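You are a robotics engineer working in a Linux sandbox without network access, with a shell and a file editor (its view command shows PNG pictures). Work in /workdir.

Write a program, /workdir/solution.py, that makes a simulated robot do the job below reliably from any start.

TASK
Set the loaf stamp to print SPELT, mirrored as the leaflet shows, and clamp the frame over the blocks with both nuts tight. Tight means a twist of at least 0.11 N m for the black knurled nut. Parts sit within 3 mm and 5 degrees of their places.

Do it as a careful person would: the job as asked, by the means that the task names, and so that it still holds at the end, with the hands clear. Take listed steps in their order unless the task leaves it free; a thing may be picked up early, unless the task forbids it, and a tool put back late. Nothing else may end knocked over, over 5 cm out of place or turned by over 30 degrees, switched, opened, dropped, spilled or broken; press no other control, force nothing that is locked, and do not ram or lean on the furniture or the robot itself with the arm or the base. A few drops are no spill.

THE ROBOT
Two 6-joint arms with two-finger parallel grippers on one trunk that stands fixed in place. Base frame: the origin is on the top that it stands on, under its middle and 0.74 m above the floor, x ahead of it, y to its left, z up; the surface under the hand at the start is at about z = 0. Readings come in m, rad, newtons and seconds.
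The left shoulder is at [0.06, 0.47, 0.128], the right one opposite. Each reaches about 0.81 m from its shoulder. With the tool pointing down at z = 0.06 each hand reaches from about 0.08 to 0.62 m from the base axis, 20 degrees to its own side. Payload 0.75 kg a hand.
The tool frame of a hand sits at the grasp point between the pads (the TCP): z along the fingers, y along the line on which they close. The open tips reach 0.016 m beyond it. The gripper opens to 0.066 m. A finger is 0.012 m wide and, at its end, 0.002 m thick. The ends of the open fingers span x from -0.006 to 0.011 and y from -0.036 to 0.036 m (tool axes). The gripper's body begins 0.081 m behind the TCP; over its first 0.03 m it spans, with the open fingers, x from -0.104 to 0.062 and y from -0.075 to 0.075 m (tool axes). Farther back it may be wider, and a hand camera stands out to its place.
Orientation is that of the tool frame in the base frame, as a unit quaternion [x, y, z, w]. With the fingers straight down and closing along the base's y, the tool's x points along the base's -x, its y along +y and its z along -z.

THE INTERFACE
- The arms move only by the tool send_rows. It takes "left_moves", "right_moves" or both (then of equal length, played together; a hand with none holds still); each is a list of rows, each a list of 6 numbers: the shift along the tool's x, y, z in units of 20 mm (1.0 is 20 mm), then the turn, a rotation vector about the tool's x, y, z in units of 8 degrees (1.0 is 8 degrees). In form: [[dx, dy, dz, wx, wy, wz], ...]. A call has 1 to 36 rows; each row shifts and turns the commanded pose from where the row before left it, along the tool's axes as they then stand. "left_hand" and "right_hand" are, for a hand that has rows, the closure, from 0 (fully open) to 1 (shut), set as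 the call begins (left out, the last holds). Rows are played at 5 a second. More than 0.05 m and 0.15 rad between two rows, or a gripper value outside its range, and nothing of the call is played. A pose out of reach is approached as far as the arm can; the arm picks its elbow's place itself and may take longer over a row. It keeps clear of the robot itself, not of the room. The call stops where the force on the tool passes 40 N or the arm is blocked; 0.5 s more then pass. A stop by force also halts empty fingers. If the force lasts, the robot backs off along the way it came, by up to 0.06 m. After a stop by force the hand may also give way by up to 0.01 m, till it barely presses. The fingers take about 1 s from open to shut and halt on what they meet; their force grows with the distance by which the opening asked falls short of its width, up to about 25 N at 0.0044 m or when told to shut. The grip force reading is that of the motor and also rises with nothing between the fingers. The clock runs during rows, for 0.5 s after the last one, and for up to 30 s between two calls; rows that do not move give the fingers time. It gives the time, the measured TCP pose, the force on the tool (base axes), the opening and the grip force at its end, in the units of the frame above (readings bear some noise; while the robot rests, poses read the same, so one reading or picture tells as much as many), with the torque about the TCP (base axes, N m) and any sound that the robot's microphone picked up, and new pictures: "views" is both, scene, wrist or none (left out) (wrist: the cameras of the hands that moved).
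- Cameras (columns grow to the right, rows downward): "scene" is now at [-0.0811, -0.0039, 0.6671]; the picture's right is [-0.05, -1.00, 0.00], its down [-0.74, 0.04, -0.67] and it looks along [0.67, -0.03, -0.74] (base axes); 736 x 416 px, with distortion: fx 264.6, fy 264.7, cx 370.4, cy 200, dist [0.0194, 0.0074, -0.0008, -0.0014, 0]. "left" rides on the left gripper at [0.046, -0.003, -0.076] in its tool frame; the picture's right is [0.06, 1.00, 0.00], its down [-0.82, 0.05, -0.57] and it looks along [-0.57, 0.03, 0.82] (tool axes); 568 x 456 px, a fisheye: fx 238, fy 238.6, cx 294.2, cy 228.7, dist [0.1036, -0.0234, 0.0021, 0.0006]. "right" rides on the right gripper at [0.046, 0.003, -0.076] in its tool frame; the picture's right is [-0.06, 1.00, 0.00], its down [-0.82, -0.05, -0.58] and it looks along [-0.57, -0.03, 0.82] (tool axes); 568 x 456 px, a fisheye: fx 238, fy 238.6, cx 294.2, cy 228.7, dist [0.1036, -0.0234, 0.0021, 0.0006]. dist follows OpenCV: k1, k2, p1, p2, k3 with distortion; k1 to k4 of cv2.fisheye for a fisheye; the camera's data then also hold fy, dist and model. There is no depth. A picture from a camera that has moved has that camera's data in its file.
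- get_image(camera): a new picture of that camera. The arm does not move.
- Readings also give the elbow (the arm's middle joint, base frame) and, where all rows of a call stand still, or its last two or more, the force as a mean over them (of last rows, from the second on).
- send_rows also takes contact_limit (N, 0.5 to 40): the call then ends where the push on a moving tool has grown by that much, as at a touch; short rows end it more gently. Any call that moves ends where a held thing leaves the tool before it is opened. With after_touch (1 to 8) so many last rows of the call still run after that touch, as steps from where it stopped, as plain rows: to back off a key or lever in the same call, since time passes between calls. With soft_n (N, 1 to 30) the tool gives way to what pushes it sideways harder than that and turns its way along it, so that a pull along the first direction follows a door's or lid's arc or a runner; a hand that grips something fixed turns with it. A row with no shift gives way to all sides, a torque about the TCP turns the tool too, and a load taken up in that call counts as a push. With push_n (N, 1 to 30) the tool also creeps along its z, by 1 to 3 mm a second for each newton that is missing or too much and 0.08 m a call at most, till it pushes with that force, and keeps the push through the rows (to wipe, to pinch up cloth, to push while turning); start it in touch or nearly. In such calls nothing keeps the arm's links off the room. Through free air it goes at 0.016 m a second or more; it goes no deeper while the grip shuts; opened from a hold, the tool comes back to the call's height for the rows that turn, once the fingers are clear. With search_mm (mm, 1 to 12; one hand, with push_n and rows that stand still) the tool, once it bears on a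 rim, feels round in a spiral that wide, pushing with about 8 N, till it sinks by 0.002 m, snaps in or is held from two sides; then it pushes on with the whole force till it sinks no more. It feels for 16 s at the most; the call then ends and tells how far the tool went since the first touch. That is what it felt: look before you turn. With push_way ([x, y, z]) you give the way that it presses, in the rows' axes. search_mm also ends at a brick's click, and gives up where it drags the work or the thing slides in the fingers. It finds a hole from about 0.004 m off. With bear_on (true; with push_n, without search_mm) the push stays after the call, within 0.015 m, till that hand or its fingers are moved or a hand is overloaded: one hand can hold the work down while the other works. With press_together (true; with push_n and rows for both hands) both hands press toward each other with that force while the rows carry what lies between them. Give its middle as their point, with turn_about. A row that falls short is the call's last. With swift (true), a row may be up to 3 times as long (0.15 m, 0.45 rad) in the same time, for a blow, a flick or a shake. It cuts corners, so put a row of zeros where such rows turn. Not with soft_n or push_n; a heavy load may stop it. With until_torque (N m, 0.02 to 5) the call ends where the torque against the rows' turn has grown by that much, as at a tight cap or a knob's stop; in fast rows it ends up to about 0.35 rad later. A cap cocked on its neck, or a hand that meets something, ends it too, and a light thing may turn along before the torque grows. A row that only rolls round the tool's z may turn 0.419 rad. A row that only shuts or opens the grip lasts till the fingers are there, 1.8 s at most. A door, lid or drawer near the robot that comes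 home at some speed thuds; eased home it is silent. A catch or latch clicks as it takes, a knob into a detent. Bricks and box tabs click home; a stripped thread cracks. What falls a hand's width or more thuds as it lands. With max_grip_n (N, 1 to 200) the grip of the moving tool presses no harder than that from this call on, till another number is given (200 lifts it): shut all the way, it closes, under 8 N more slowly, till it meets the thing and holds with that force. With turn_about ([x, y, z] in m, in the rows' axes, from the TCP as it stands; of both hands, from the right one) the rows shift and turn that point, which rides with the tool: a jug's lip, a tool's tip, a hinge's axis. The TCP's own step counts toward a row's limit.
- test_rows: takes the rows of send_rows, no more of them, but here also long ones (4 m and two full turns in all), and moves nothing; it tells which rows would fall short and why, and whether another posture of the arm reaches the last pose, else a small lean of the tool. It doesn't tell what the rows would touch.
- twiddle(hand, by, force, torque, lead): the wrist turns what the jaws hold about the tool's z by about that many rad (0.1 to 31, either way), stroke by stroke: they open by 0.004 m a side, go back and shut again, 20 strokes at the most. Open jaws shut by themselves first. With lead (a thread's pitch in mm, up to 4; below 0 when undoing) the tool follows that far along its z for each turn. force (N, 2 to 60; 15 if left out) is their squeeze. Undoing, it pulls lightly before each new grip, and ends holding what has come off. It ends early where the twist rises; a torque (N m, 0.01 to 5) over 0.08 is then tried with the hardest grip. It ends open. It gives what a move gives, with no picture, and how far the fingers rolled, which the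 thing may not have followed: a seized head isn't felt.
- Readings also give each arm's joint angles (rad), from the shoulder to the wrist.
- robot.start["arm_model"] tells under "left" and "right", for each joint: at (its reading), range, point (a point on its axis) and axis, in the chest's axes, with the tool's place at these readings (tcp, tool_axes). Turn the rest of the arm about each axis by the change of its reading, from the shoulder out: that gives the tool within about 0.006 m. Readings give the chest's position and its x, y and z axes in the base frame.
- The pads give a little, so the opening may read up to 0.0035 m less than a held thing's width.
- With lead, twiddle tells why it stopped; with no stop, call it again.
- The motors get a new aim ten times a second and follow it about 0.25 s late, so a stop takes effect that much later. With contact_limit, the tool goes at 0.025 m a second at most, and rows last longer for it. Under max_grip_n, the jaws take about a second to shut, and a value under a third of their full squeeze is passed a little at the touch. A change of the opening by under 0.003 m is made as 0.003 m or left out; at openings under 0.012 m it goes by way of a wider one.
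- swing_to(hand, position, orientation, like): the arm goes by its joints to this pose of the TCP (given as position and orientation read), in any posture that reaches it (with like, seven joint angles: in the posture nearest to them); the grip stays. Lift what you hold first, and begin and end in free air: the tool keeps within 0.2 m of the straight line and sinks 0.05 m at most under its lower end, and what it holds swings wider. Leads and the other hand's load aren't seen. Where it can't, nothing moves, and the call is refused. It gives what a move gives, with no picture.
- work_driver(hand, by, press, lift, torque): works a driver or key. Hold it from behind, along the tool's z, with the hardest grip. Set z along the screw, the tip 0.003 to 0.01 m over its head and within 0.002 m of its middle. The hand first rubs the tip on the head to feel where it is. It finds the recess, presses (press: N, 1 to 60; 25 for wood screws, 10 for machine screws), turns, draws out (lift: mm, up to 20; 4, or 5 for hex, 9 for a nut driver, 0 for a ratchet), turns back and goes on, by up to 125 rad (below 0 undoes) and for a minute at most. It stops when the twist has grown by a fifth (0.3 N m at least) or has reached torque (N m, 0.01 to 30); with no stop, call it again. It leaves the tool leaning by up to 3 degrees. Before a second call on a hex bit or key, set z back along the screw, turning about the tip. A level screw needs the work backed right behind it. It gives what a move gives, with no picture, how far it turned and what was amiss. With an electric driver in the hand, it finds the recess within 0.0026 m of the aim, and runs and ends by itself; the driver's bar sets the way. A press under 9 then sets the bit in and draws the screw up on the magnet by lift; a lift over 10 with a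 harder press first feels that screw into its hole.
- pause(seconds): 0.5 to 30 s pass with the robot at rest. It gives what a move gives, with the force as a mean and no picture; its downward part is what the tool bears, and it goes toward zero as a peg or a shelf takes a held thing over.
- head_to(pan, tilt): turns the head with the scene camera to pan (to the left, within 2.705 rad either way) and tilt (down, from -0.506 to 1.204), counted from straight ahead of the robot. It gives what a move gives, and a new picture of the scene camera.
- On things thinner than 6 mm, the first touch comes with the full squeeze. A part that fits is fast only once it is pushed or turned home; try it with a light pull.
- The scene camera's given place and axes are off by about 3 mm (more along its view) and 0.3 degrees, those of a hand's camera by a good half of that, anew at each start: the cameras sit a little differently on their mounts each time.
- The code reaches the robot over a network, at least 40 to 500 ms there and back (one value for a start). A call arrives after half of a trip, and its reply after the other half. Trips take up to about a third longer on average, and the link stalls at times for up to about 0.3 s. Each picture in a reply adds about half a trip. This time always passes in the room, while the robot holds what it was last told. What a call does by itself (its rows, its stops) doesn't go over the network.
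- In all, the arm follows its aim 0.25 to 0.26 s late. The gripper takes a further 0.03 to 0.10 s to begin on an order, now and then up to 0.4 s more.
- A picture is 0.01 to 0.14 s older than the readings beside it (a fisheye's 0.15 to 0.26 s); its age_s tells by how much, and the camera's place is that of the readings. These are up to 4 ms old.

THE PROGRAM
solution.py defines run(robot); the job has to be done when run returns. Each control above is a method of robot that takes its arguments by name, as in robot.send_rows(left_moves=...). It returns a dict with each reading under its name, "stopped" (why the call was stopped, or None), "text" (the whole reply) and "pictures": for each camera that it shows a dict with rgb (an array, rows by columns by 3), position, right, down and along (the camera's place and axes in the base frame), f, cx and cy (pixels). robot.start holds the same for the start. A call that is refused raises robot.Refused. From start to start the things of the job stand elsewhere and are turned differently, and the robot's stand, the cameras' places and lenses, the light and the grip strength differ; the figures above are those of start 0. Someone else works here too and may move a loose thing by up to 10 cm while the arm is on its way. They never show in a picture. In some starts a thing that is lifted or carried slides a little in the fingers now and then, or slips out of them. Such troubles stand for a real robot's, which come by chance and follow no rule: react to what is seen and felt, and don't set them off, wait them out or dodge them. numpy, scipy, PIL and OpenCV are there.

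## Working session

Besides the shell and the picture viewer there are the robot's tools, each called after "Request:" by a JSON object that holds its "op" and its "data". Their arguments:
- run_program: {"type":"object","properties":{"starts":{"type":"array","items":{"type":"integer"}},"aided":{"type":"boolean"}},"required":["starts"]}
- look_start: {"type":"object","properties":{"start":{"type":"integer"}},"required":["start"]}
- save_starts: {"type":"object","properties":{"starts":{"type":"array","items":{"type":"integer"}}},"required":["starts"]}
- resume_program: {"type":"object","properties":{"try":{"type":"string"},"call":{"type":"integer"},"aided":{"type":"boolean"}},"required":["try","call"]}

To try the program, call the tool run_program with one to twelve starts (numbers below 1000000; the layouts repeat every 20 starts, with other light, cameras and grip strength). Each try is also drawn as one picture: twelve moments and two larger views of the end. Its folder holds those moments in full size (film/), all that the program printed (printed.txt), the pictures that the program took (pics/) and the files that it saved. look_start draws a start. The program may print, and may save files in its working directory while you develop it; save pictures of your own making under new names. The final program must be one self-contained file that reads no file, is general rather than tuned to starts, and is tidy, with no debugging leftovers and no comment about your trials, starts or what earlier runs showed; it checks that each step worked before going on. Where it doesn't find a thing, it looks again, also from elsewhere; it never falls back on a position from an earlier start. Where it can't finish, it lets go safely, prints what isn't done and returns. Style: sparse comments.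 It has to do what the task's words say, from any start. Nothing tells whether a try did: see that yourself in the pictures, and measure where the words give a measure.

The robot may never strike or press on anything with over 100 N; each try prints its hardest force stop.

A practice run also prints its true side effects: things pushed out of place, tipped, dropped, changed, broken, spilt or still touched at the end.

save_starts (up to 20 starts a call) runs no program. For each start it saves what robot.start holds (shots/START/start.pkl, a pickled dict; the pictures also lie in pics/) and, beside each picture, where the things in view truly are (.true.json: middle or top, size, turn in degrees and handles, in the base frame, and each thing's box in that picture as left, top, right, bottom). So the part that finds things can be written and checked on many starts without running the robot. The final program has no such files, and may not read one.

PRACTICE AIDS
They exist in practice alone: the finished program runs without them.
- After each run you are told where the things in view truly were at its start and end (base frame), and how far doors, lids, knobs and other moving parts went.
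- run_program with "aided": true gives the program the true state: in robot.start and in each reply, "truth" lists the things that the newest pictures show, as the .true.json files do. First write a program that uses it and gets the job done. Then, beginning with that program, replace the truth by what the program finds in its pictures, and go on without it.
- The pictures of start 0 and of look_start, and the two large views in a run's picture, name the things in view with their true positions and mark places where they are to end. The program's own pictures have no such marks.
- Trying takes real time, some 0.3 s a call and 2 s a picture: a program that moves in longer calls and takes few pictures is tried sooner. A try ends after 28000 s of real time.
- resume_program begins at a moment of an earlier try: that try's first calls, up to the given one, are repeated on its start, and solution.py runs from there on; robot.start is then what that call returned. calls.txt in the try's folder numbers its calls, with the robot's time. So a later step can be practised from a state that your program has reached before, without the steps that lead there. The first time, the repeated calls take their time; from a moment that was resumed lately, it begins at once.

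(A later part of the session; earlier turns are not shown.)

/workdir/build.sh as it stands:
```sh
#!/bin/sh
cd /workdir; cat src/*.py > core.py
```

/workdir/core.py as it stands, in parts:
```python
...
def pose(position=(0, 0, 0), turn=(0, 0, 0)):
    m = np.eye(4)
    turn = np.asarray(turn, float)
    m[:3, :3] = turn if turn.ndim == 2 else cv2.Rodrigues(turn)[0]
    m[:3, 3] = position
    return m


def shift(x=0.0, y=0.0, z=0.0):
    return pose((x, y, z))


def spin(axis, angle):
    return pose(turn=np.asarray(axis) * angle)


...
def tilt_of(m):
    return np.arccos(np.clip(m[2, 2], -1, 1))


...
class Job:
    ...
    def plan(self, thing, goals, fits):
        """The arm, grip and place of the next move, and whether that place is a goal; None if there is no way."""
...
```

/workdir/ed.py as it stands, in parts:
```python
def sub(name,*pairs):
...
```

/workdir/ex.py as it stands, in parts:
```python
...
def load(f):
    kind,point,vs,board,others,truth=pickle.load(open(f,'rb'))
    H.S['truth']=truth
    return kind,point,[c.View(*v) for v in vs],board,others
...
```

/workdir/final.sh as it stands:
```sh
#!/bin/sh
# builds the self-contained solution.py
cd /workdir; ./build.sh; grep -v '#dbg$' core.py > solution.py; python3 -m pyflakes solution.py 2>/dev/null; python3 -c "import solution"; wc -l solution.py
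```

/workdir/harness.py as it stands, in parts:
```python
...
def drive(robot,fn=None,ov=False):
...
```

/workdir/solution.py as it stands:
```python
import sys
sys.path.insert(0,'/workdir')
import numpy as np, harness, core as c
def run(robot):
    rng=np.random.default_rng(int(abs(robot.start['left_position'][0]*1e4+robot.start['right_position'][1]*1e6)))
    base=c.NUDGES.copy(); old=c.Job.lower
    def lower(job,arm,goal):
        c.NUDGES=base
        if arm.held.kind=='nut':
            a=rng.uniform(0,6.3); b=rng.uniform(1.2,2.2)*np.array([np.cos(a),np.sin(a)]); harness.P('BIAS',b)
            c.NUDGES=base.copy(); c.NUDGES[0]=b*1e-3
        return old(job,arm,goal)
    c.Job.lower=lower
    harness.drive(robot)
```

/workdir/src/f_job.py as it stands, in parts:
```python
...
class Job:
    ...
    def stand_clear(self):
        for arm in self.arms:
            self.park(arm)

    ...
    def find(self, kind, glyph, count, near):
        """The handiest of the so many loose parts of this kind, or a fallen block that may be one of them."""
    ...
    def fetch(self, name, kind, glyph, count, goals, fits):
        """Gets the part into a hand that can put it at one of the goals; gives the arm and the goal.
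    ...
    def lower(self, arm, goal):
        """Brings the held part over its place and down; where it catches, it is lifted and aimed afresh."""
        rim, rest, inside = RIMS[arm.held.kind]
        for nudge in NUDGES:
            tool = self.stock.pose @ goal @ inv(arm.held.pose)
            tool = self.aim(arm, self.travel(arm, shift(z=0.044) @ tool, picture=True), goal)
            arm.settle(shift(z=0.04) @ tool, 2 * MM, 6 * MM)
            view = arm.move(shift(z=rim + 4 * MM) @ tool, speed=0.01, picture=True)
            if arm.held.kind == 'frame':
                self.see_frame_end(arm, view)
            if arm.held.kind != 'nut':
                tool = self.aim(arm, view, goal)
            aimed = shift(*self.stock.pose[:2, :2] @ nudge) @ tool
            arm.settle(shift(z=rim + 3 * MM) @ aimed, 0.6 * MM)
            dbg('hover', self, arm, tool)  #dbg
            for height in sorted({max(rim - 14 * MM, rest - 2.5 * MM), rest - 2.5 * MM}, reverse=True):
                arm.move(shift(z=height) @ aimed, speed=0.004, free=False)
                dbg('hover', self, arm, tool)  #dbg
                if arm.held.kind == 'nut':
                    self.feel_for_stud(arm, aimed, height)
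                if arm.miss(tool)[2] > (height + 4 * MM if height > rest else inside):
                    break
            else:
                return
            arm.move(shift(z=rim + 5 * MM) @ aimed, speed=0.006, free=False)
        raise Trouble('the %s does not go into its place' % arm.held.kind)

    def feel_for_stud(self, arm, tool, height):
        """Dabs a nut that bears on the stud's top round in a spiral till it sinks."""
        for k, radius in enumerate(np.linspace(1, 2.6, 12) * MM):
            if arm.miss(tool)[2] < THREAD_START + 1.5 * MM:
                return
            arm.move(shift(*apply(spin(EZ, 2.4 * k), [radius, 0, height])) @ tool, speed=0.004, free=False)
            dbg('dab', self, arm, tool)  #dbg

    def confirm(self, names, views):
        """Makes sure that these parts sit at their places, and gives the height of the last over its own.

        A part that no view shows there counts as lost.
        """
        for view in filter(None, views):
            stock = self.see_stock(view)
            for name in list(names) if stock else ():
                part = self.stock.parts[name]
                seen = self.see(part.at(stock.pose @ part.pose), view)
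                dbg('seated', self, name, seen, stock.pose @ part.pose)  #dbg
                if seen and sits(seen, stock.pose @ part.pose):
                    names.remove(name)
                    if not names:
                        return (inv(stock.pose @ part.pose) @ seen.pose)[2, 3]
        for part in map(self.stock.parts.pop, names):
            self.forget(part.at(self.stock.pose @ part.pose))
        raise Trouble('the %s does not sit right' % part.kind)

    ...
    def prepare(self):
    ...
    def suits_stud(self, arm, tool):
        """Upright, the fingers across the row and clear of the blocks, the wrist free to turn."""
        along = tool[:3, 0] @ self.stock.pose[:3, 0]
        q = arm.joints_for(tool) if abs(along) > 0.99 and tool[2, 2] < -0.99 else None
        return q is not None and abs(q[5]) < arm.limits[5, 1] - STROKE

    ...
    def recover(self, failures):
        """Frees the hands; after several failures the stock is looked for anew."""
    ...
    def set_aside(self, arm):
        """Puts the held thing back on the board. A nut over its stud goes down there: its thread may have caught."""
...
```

```bash
cd /workdir && cat res.sh; grep -n "checkpoint\|PLAN\|PRINT" runs/050_start139/log.txt | sed -n '14,80p' | cut -c1-170; sed -n '120,175p' harness.py
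```

```text
#!/bin/sh
# res.sh RUN CK CKCALL RESUMECALL [steps]: solution.py that goes on from a recorded moment
cd /workdir; ./build.sh; printf "import sys\nsys.path.insert(0,'/workdir')\nimport harness\ndef run(robot):\n    harness.onward(robot,'$1','$2',$3,$4,${5:-99})\n" > solution.py
115:[91] PLAN block L at [ 318. -103.   11.] right turn 0 lean 0 cost 0.0 to [254.  -5.  12.] RELAY
118:[100] PLAN block L at [254.  -5.  12.] left turn 0 lean 0 cost 0.0 to [365. 103.  34.] final
130:[114] checkpoint 4
131:[114] PLAN block T at [394. 284.  11.] left turn 0 lean 0 cost 0.0 to [365. 131.  34.] final
143:[126] checkpoint 3
159:[127] PLAN frame None at [486.  46.  11.] left turn 180 lean 15 cost 0.0 to [365.  75.  44.] final
186:[156] checkpoint 2
187:[156] PLAN nut None at [ 477. -202.   12.] right turn 90 lean 0 cost 0.0 to [367. -40.  52.] final
233:[257] checkpoint 1
234:[257] PLAN nut None at [ 403. -294.   12.] right turn 0 lean 0 cost 0.0 to [254.  -5.  12.] RELAY
237:[265] PLAN nut None at [254.  -5.  12.] left turn 270 lean 0 cost 0.0 to [364. 191.  52.] final
254:[285] PRINT the nut does not sit right
255:[286] PLAN nut None at [450. 236.  12.] left turn 270 lean 0 cost 0.0 to [365. 190.  52.] final
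321:[433] PRINT the nut does not get tight
322:[437] PLAN nut None at [365. 191.  65.] left turn 180 lean 145 cost 0.0 to [ 250. -180.   25.] RELAY
325:[448] PLAN nut None at [ 250. -180.   25.] right turn 180 lean 55 cost 0.0 to [254.  -5.  12.] RELAY
327:[451] PRINT the nut is not where it was
333:[460] PLAN nut None at [ 187. -128.   23.] right turn 180 lean -45 cost 0.0 to [254.  -5.  12.] RELAY
335:[461] PRINT the nut is not where it was
361:[470] PLAN nut None at [ 185. -118.   12.] right turn 180 lean -45 cost 0.0 to [254.  -5.  12.] RELAY
363:[484] PRINT the right arm stopped: stopped in row 4 (right hand): the force on the tool passed its limit at 40 N (the readings are from after the stop); the commanded
390:[494] PLAN nut None at [ 184. -118.   11.] right turn 180 lean -45 cost 0.0 to [254.  -5.  12.] RELAY
393:[510] PLAN nut None at [254.  -5.  12.] left turn 270 lean 0 cost 0.0 to [365. 191.  52.] final
459:[670] PRINT the nut does not get tight
460:[674] PLAN nut None at [366. 190.  65.] left turn 180 lean 145 cost 0.0 to [ 250. -180.   25.] RELAY
463:[687] PLAN nut None at [ 250. -180.   25.] right turn 180 lean 55 cost 0.0 to [254.  -5.  12.] RELAY
465:[690] PRINT the nut is not where it was
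466:[693] PRINT Not done: the second nut
    job=pickle.load(open(f,'rb')); job.robot=robot
    for x in job.arms: x.robot=robot; x.note(robot.start)
    return job
def drive(robot,fn=None,ov=False):
    if isinstance(robot,Replay): S['faults']=[]
    rec=Rec(robot); t0=time.process_time(); S['ov']=ov
    try: (fn or c.run)(rec)
    except Exception: P(traceback.format_exc()); print(traceback.format_exc()[-400:])
    finally:
        open('log.txt','w').write('\n'.join(OUT)+'\n'); pickle.dump(S['moves'],open('moves.pkl','wb'))
        if not isinstance(robot,Replay): pickle.dump((robot.start,rec.log),open('rec.pkl','wb'))
        print('calls',S['n'],'t',S.get('t'),'cpu %.0f'%(time.process_time()-t0),' '.join('%s:%d'%m for m in S.get('marks',[])))
class Hybrid:
    """Replays recorded replies from call a to call b, then hands over to the live robot."""
    def __init__(s,robot,run,a,b):
        st,log=pickle.load(open('/workdir/runs/%s/rec.pkl'%run,'rb')); s.robot=robot; s.Refused=robot.Refused
        s.start=log[a-1][2] if a else st; s.log=log[a:b]; S['n']=a
    def __getattr__(s,name):
        def call(**kw):
            if not s.log: return getattr(s.robot,name)(**kw)
            n,k,r=s.log.pop(0); assert n==name
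            if isinstance(r,tuple): raise s.Refused(r[1])
            return r
        return call
def onward(robot,run,ck,a,b,steps=99):
    def go(rec):
        job=restore('/workdir/runs/%s/ck/%s.pkl'%(run,ck),rec); left=c.Job.steps_left; n=len(left(job))
        c.Job.steps_left=lambda j: left(j) if len(left(j))>n-steps else []
        job.work()
    drive(Hybrid(robot,run,a,b),go)
if __name__=='__main__':
    r=Replay(os.path.abspath(sys.argv[1])+'/rec.pkl'); os.makedirs('/workdir/replay',exist_ok=True); os.chdir('/workdir/replay'); drive(r,ov=len(sys.argv)>2)
```

```bash
cd /workdir && cat > /tmp/e.py <<'E'
from ed import sub
sub('f_job.py', """                if arm.held.kind == 'nut':
                    self.feel_for_stud(arm, aimed, height)
""", "")
s=open('src/f_job.py').read()
a=s.index("    def feel_for_stud"); b=s.index("    def confirm(")
open('src/f_job.py','w').write(s[:a]+s[b:])
E
PYTHONPATH=. python3 /tmp/e.py; diff src/f_job.py src_v3/f_job.py
cat > fliptest.py <<'E'
import sys
sys.path.insert(0,'/workdir')
import numpy as np, harness, core as c
def go(robot):
    job=c.Job(robot); job.prepare()
    for k in range(4):
        end=(1,-1)[k%2]; seat=c.shift(end*c.STUD_X,0,c.FRAME_TOP)
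        try:
            job.recover(0)
            nut=job.find('nut',None,1,(job.stock.pose@seat)[:3,3])
            keep=[t for t in job.loose if t.kind=='nut' and t is not nut]
            if c.tilt_of(nut.pose)<.5: nut.pose=nut.pose@c.shift(z=c.NUT_TOP)@c.spin(c.EY,np.pi); nut.score=2
            arm,goal=job.fetch(('nut',end),'nut',None,1,[seat@c.spin(c.EZ,t*c.DEG) for t in range(0,360,30)],lambda arm,_,tool: job.suits_stud(arm,tool))
            job.set_aside(arm); c.print('turned',k)
        except c.Trouble as t: c.print(k,t)
    job.stand_clear()
def run(robot):
    harness.drive(robot,go)
E
./build.sh; cp fliptest.py solution.py
```

```text
16c16
<         'nut': (STUD_TOP - FRAME_TOP, THREAD_START, 8 * MM)}
---
>         'nut': (STUD_TOP - FRAME_TOP, THREAD_START, 9 * MM)}
433,434c433
<         may_roll = thing.kind == 'nut' and tilt_of(place) > 45 * DEG
<         self.let_go(arm, arm.grip.opening + 16 * MM * may_roll)
---
>         self.let_go(arm, arm.grip.opening)
```

Request:
{"op": "run_program", "data": {"starts": [139,144,145,146], "aided": true}}

```text
start 139: the program ran to its end; ended at 580 s after 161 calls; force stops 0; side effects: none; picture: runs/053_start139/film.png
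truly, at the start (base frame, m): walnut stamp stock middle [0.365, 0.07, 0.038], turned -90.0 degrees; letter-p block middle [0.326, 0.257, 0.031], turned -163.0 degrees; wheat-ear block middle [0.475, 0.372, 0.031], turned 166.0 degrees; letter-t block middle [0.397, 0.278, 0.03], turned -113.0 degrees; letter-l block middle [0.317, -0.108, 0.03], turned 65.0 degrees; wheat-ear block middle [0.321, -0.198, 0.031], turned 104.0 degrees; letter-s block middle [0.503, -0.151, 0.031], turned -94.0 degrees; letter-e block middle [0.38, 0.365, 0.03], turned -4.0 degrees; keeper frame middle [0.485, 0.04, 0.016], turned -90.0 degrees; black knurled nut middle [0.475, -0.207, 0.019], turned 166.0 degrees; black knurled nut middle [0.401, -0.299, 0.019], turned -66.0 degrees; loaf stamp board middle [0.37, 0.07, 0.006], turned -90.0 degrees; letter-y block middle [0.39, -0.13, 0.031], turned -94.0 degrees; letter-o block middle [0.31, 0.335, 0.031], turned -93.0 degrees; loaf stamp leaflet middle [0.645, -0.17, 0.133], turned -90.0 degrees
truly, at the end (base frame, m): walnut stamp stock middle [0.365, 0.07, 0.038], turned -90.0 degrees; letter-p block middle [0.326, 0.257, 0.031], turned -163.0 degrees; wheat-ear block middle [0.475, 0.372, 0.031], turned 166.0 degrees; letter-t block middle [0.397, 0.278, 0.03], turned -113.0 degrees; letter-l block middle [0.317, -0.108, 0.03], turned 65.0 degrees; wheat-ear block middle [0.321, -0.198, 0.031], turned 104.0 degrees; letter-s block middle [0.503, -0.151, 0.031], turned -94.0 degrees; letter-e block middle [0.38, 0.365, 0.03], turned -4.0 degrees; keeper frame middle [0.485, 0.04, 0.016], turned -90.0 degrees; black knurled nut middle [0.253, -0.009, 0.019], turned 165.0 degrees; black knurled nut middle [0.401, -0.299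, 0.019], turned -66.0 degrees; letter-o block middle [0.31, 0.335, 0.031], turned -93.0 degrees; letter-y block middle [0.39, -0.13, 0.031], turned -94.0 degrees; loaf stamp board middle [0.37, 0.07, 0.006], turned -90.0 degrees; napkin middle [0.548, -0.566, 0.026], its own corners [[0.475, -0.494, 0.001], [0.531, -0.617, 0.001], [0.5, -0.658, 0.01], [0.69, -0.5, 0.003]], 23% lying open; dark trug handle middle [0.425, 0.69, 0.008], turned -90.0 degrees
turned 0
turned 1
turned 2
turned 3
calls 161 t 579.7 cpu 52

start 144: the program ran to its end; ended at 476 s after 129 calls; force stops 0; side effects: none; picture: runs/053_start144/film.png
truly, at the start (base frame, m): walnut stamp stock middle [0.365, 0.07, 0.038], turned -90.0 degrees; letter-p block middle [0.31, 0.27, 0.031], turned -90.0 degrees; wheat-ear block middle [0.493, 0.353, 0.031], turned -4.0 degrees; letter-t block middle [0.377, 0.369, 0.03], turned -97.0 degrees; letter-l block middle [0.326, -0.201, 0.03], turned 178.0 degrees; wheat-ear block middle [0.308, -0.258, 0.031], turned 105.0 degrees; letter-s block middle [0.418, -0.177, 0.031], turned -67.0 degrees; letter-e block middle [0.381, 0.249, 0.03], turned -78.0 degrees; keeper frame middle [0.485, 0.04, 0.016], turned -90.0 degrees; black knurled nut middle [0.395, -0.288, 0.019], turned -7.0 degrees; black knurled nut middle [0.454, -0.227, 0.019], turned 169.0 degrees; letter-y block middle [0.39, -0.13, 0.031], turned -94.0 degrees; loaf stamp board middle [0.37, 0.07, 0.006], turned -90.0 degrees; letter-o block middle [0.31, 0.335, 0.031], turned -93.0 degrees; loaf stamp leaflet middle [0.647, -0.153, 0.133], turned -90.0 degrees
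truly, at the end (base frame, m): walnut stamp stock middle [0.365, 0.07, 0.038], turned -90.0 degrees; letter-p block middle [0.31, 0.27, 0.031], turned -90.0 degrees; wheat-ear block middle [0.493, 0.353, 0.031], turned -4.0 degrees; letter-t block middle [0.377, 0.369, 0.03], turned -97.0 degrees; letter-l block middle [0.326, -0.201, 0.03], turned 178.0 degrees; wheat-ear block middle [0.308, -0.258, 0.031], turned 105.0 degrees; letter-s block middle [0.418, -0.177, 0.031], turned -67.0 degrees; letter-e block middle [0.381, 0.249, 0.03], turned -78.0 degrees; keeper frame middle [0.485, 0.04, 0.016], turned -90.0 degrees; black knurled nut middle [0.256, 0.169, 0.019], turned -166.0 degrees; black knurled nut middle [0.454, -0.227, 0.019], turned 169.0 degrees; letter-o block middle [0.31, 0.335, 0.031], turned -93.0 degrees; letter-y block middle [0.39, -0.13, 0.031], turned -94.0 degrees; loaf stamp board middle [0.37, 0.07, 0.006], turned -90.0 degrees; napkin middle [0.548, -0.566, 0.026], its own corners [[0.475, -0.494, 0.001], [0.531, -0.618, 0.001], [0.5, -0.659, 0.01], [0.69, -0.5, 0.003]], 23% lying open; dark trug handle middle [0.425, 0.69, 0.008], turned -90.0 degrees
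0 the nut could not be brought within reach
turned 1
turned 2
turned 3
calls 129 t 475.8 cpu 45

start 145: the program ran to its end; ended at 185 s after 33 calls; force stops 0; side effects: none; picture: runs/053_start145/film.png
truly, at the start (base frame, m): walnut stamp stock middle [0.365, 0.17, 0.038], turned -90.0 degrees; letter-p block middle [0.31, 0.37, 0.031], turned -90.0 degrees; wheat-ear block middle [0.528, 0.308, 0.031], turned -90.0 degrees; letter-t block middle [0.429, 0.442, 0.03], turned 162.0 degrees; letter-l block middle [0.31, -0.03, 0.03], turned -88.0 degrees; wheat-ear block middle [0.324, -0.084, 0.031], turned -8.0 degrees; letter-s block middle [0.354, -0.186, 0.031], turned -105.0 degrees; letter-e block middle [0.431, 0.382, 0.03], turned -146.0 degrees; keeper frame middle [0.485, 0.14, 0.016], turned -90.0 degrees; black knurled nut middle [0.469, -0.202, 0.019], turned -16.0 degrees; black knurled nut middle [0.5, -0.108, 0.019], turned -90.0 degrees; loaf stamp board middle [0.37, 0.17, 0.006], turned -90.0 degrees; letter-y block middle [0.39, -0.03, 0.031], turned -94.0 degrees; letter-o block middle [0.31, 0.435, 0.031], turned -93.0 degrees; loaf stamp leaflet middle [0.649, -0.045, 0.133], turned -90.0 degrees
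truly, at the end (base frame, m): walnut stamp stock middle [0.365, 0.17, 0.038], turned -90.0 degrees; letter-p block middle [0.31, 0.37, 0.031], turned -90.0 degrees; wheat-ear block middle [0.528, 0.308, 0.031], turned -90.0 degrees; letter-t block middle [0.429, 0.442, 0.03], turned 162.0 degrees; letter-l block middle [0.31, -0.03, 0.03], turned -88.0 degrees; wheat-ear block middle [0.324, -0.084, 0.031], turned -8.0 degrees; letter-s block middle [0.354, -0.186, 0.031], turned -105.0 degrees; letter-e block middle [0.431, 0.382, 0.03], turned -146.0 degrees; keeper frame middle [0.485, 0.14, 0.016], turned -90.0 degrees; black knurled nut middle [0.469, -0.202, 0.019], turned -16.0 degrees; black knurled nut middle [0.5, -0.108, 0.019], turned -90.0 degrees; letter-o block middle [0.31, 0.435, 0.031], turned -93.0 degrees; loaf stamp board middle [0.37, 0.17, 0.006], turned -90.0 degrees; napkin middle [0.548, -0.466, 0.026], its own corners [[0.475, -0.394, 0.001], [0.531, -0.517, 0.001], [0.5, -0.558, 0.01], [0.69, -0.4, 0.003]], 23% lying open; letter-y block middle [0.39, -0.03, 0.031], turned -94.0 degrees
0 the nut could not be brought within reach
1 the nut could not be brought within reach
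2 the nut could not be brought within reach
3 the nut could not be brought within reach
calls 33 t 184.4 cpu 35

start 146: the program ran to its end; ended at 385 s after 98 calls; force stops 0; side effects: none; picture: runs/053_start146/film.png
truly, at the start (base frame, m): walnut stamp stock middle [0.365, 0.07, 0.038], turned -90.0 degrees; letter-p block middle [0.31, 0.27, 0.031], turned -90.0 degrees; wheat-ear block middle [0.474, 0.215, 0.031], turned 45.0 degrees; letter-t block middle [0.523, 0.341, 0.03], turned -166.0 degrees; letter-l block middle [0.31, -0.13, 0.03], turned -88.0 degrees; wheat-ear block middle [0.323, -0.261, 0.031], turned -143.0 degrees; letter-s block middle [0.368, -0.204, 0.031], turned -132.0 degrees; letter-e block middle [0.527, 0.219, 0.03], turned 177.0 degrees; keeper frame middle [0.485, 0.04, 0.016], turned -90.0 degrees; black knurled nut middle [0.411, -0.299, 0.019], turned -116.0 degrees; black knurled nut middle [0.508, -0.173, 0.019], turned 171.0 degrees; letter-y block middle [0.39, -0.13, 0.031], turned -94.0 degrees; loaf stamp board middle [0.37, 0.07, 0.006], turned -90.0 degrees; letter-o block middle [0.31, 0.335, 0.031], turned -93.0 degrees; loaf stamp leaflet middle [0.645, -0.17, 0.133], turned -90.0 degrees
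truly, at the end (base frame, m): walnut stamp stock middle [0.365, 0.07, 0.038], turned -90.0 degrees; letter-p block middle [0.31, 0.27, 0.031], turned -90.0 degrees; wheat-ear block middle [0.474, 0.215, 0.031], turned 45.0 degrees; letter-t block middle [0.523, 0.341, 0.03], turned -166.0 degrees; letter-l block middle [0.31, -0.13, 0.03], turned -88.0 degrees; wheat-ear block middle [0.323, -0.261, 0.031], turned -143.0 degrees; letter-s block middle [0.368, -0.204, 0.031], turned -132.0 degrees; letter-e block middle [0.527, 0.219, 0.03], turned 177.0 degrees; keeper frame middle [0.485, 0.04, 0.016], turned -90.0 degrees; black knurled nut middle [0.254, 0.012, 0.019], turned -136.0 degrees; black knurled nut middle [0.508, -0.173, 0.019], turned 171.0 degrees; letter-o block middle [0.31, 0.335, 0.031], turned -93.0 degrees; letter-y block middle [0.39, -0.13, 0.031], turned -94.0 degrees; loaf stamp board middle [0.37, 0.07, 0.006], turned -90.0 degrees; napkin middle [0.548, -0.566, 0.026], its own corners [[0.475, -0.494, 0.001], [0.531, -0.618, 0.001], [0.5, -0.659, 0.01], [0.69, -0.5, 0.003]], 23% lying open; dark trug handle middle [0.425, 0.69, 0.008], turned -90.0 degrees
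0 the nut could not be brought within reach
1 the fingers missed the nut
turned 2
turned 3
calls 98 t 385.0 cpu 44
```

```bash
cd /workdir && grep -n "PLAN\|PRINT\|grip\|see nut" runs/053_start146/log.txt | cut -c1-170 | head -50; cat > flipplan.py <<'E'
import pickle,glob,sys,numpy as np,core as c
c.dbg=lambda *a:None
for n in range(100,120):
    f=glob.glob('runs/04[78]_start%d/ck/2.pkl'%n)
    if not f: print(n,'no ck'); continue
    out=[]
    for end in (1,-1):
        job=pickle.load(open(f[0],'rb'))
        seat=c.shift(end*c.STUD_X,0,c.FRAME_TOP)
        nut=[t for t in job.loose if t.kind=='nut'][0]
        nut.pose=job.stock.pose@seat@c.shift(z=c.NUT_TOP)@c.spin(c.EY,np.pi)
        m=job.plan(nut,[job.stock.pose@seat@c.spin(c.EZ,t*c.DEG) for t in range(0,360,30)],lambda arm,_,tool: job.suits_stud(arm,tool))
        out.append(None if not m else (m[0].hand,m[1].lean,(m[2][:3,3]*1e3).round().tolist(),m[2][:3,2].round(1).tolist()))
    print(n,out,flush=True)
E
python3 flipplan.py
```

```text
45:[30] PRINT 0 the nut could not be brought within reach
46:[30] PLAN nut None at [ 418. -303.   25.] right turn 180 lean 145 cost 0.0 to [261.  -0.  25.] RELAY
47:[32]   see nut None 0.85  True black knur d[ 5.8 -3.7  1. ] yaw -48.0 tilt 179.9/0
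48:[38]   grip w 0.0 miss [1.  0.9 0.2]
49:[40] PRINT 1 the fingers missed the nut
50:[41] PLAN nut None at [ 499. -324.   25.] right turn 180 lean 145 cost 0.0 to [261.  -0.  25.] RELAY
51:[42]   see nut None 0.88  True black knur d[ 6.6 -4.   0. ] yaw 81.1 tilt 179.9/0
52:[45]   grip w 25.9 miss [0.9 0.2 0.5]
53:[49] PLAN nut None at [261.  -0.  25.] left turn 0 lean -45 cost 0.0 to [261.   6.  12.] RELAY
54:[51]   see nut None 0.93  True black knur d[ 7.3 -5.9 -1.7] yaw 89.6 tilt 90.4/90
55:[54]   grip w 25.9 miss [ 0.  -1.4  0.5]
56:[58] PLAN nut None at [261.   6.  12.] right turn 270 lean 0 cost 0.0 to [372. -49.  52.] final
57:[61]   see nut None 0.79  True black knur d[ 6.1 -3.5 -0.5] yaw 30.9 tilt 0.0/180
58:[65]   grip w 25.9 miss [-0.3 -0.2  0. ]
59:[69] PRINT turned 2
60:[69] PLAN nut None at [261.   6.  25.] right turn 0 lean 145 cost 0.0 to [261.  -0.  25.] RELAY
61:[70]   see nut None 0.99  True black knur d[ 5.6 -2.9  1.4] yaw 61.6 tilt 179.7/180
62:[73]   grip w 25.9 miss [-0.6  0.7 -0.6]
63:[77] PLAN nut None at [261.  -0.  25.] left turn 180 lean -45 cost 0.0 to [261.   6.  12.] RELAY
64:[79]   see nut None 0.92  True black knur d[ 8.5 -6.6 -0.5] yaw -89.0 tilt 90.3/90
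65:[84]   grip w 25.6 miss [ 0.6 -0.8  0.1]
66:[88] PLAN nut None at [261.   6.  12.] left turn 270 lean 0 cost 0.0 to [371. 183.  52.] final
67:[89]   see nut None 0.99  True black knur d[ 6.9 -5.8 -0.5] yaw -43.1 tilt 0.0/0
68:[93]   grip w 25.6 miss [-0.7 -0.4 -0.2]
69:[97] PRINT turned 3
100 [('right', 145, [248.0, -171.0, 25.0], [1.0, -0.0, 0.0]), ('left', 145, [250.0, 185.0, 25.0], [0.7, 0.7, 0.0])]
101 [('right', 145, [251.0, -190.0, 25.0], [1.0, 0.0, 0.0]), ('left', 145, [253.0, -185.0, 25.0], [0.7, -0.7, 0.0])]
102 [('right', 145, [262.0, -189.0, 25.0], [1.0, -0.0, 0.0]), ('left', 145, [264.0, -185.0, 25.0], [0.7, -0.7, 0.0])]
103 [('right', 145, [254.0, -187.0, 25.0], [1.0, 0.0, 0.0]), ('left', 145, [256.0, -183.0, 25.0], [0.7, -0.7, 0.0])]
104 [('right', 145, [250.0, -171.0, 25.0], [1.0, 0.0, 0.0]), ('left', 145, [248.0, 184.0, 25.0], [0.7, 0.7, 0.0])]
105 [('right', 145, [247.0, -183.0, 25.0], [1.0, 0.0, 0.0]), ('left', 145, [248.0, 2.0, 25.0], [0.7, -0.7, 0.0])]
106 [('right', 145, [250.0, -171.0, 25.0], [1.0, 0.0, 0.0]), ('left', 145, [250.0, 184.0, 25.0], [0.7, 0.7, 0.0])]
107 [('right', 145, [252.0, -172.0, 25.0], [1.0, 0.0, 0.0]), ('left', 145, [253.0, 184.0, 25.0], [0.7, 0.7, 0.0])]
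108 [('right', 145, [250.0, -179.0, 25.0], [1.0, 0.0, 0.0]), ('left', 145, [251.0, 5.0, 25.0], [0.7, -0.7, 0.0])]
109 [('right', 145, [250.0, -188.0, 25.0], [1.0, 0.0, 0.0]), ('left', 145, [252.0, -184.0, 25.0], [0.7, -0.7, 0.0])]
110 [('right', 145, [252.0, -172.0, 25.0], [1.0, 0.0, 0.0]), ('left', 145, [252.0, 183.0, 25.0], [0.7, 0.7, 0.0])]
111 [('right', 145, [261.0, -188.0, 25.0], [1.0, 0.0, 0.0]), ('left', 145, [263.0, -184.0, 25.0], [0.7, -0.7, 0.0])]
112 [('left', 145, [251.0, -1.0, 25.0], [0.7, -0.7, 0.0]), ('right', 145, [249.0, -186.0, 25.0], [1.0, 0.0, 0.0])]
113 [('right', 145, [255.0, -188.0, 25.0], [1.0, 0.0, 0.0]), ('left', 145, [257.0, -184.0, 25.0], [0.7, -0.7, 0.0])]
114 [('left', 145, [249.0, -4.0, 25.0], [0.7, -0.7, 0.0]), ('right', 145, [247.0, -189.0, 25.0], [1.0, -0.0, 0.0])]
115 [('right', 145, [249.0, -166.0, 25.0], [0.7, -0.7, 0.0]), ('left', 145, [252.0, 185.0, 25.0], [0.7, 0.7, 0.0])]
116 [('right', 145, [249.0, -181.0, 25.0], [1.0, -0.0, 0.0]), ('left', 145, [251.0, 4.0, 25.0], [0.7, -0.7, 0.0])]
117 [('right', 145, [250.0, -186.0, 25.0], [1.0, -0.0, 0.0]), ('left', 145, [252.0, -181.0, 25.0], [0.7, -0.7, 0.0])]
118 [('left', 145, [250.0, 9.0, 25.0], [0.7, -0.7, 0.0]), ('right', 145, [248.0, -176.0, 25.0], [1.0, -0.0, 0.0])]
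119 [('right', 145, [244.0, -174.0, 25.0], [1.0, -0.0, 0.0]), ('left', 145, [247.0, 181.0, 25.0], [0.7, 0.7, 0.0])]/workdir/flipplan.py:8: DeprecationWarning: Pickle, copy, and deepcopy support will be removed from itertools in Python 3.14.
  job=pickle.load(open(f[0],'rb'))
```

```bash
cd /workdir && ./final.sh; python3 lint.py solution.py; diff solution.py good_v4.py; cp solution.py good_v5.py; rm -rf src_v5; cp -r src src_v5
```

```text
1719 solution.py
unused local board_edges {'eye', 'fine'}
unused local frame_edges {'eye'}
unused local nut_edges {'fine'}
False 1720
1016c1016
<         'nut': (STUD_TOP - FRAME_TOP, THREAD_START, 8 * MM)}
---
>         'nut': (STUD_TOP - FRAME_TOP, THREAD_START, 9 * MM)}
1428,1429c1428
<         may_roll = thing.kind == 'nut' and tilt_of(place) > 45 * DEG
<         self.let_go(arm, arm.grip.opening + 16 * MM * may_roll)
---
>         self.let_go(arm, arm.grip.opening)
```

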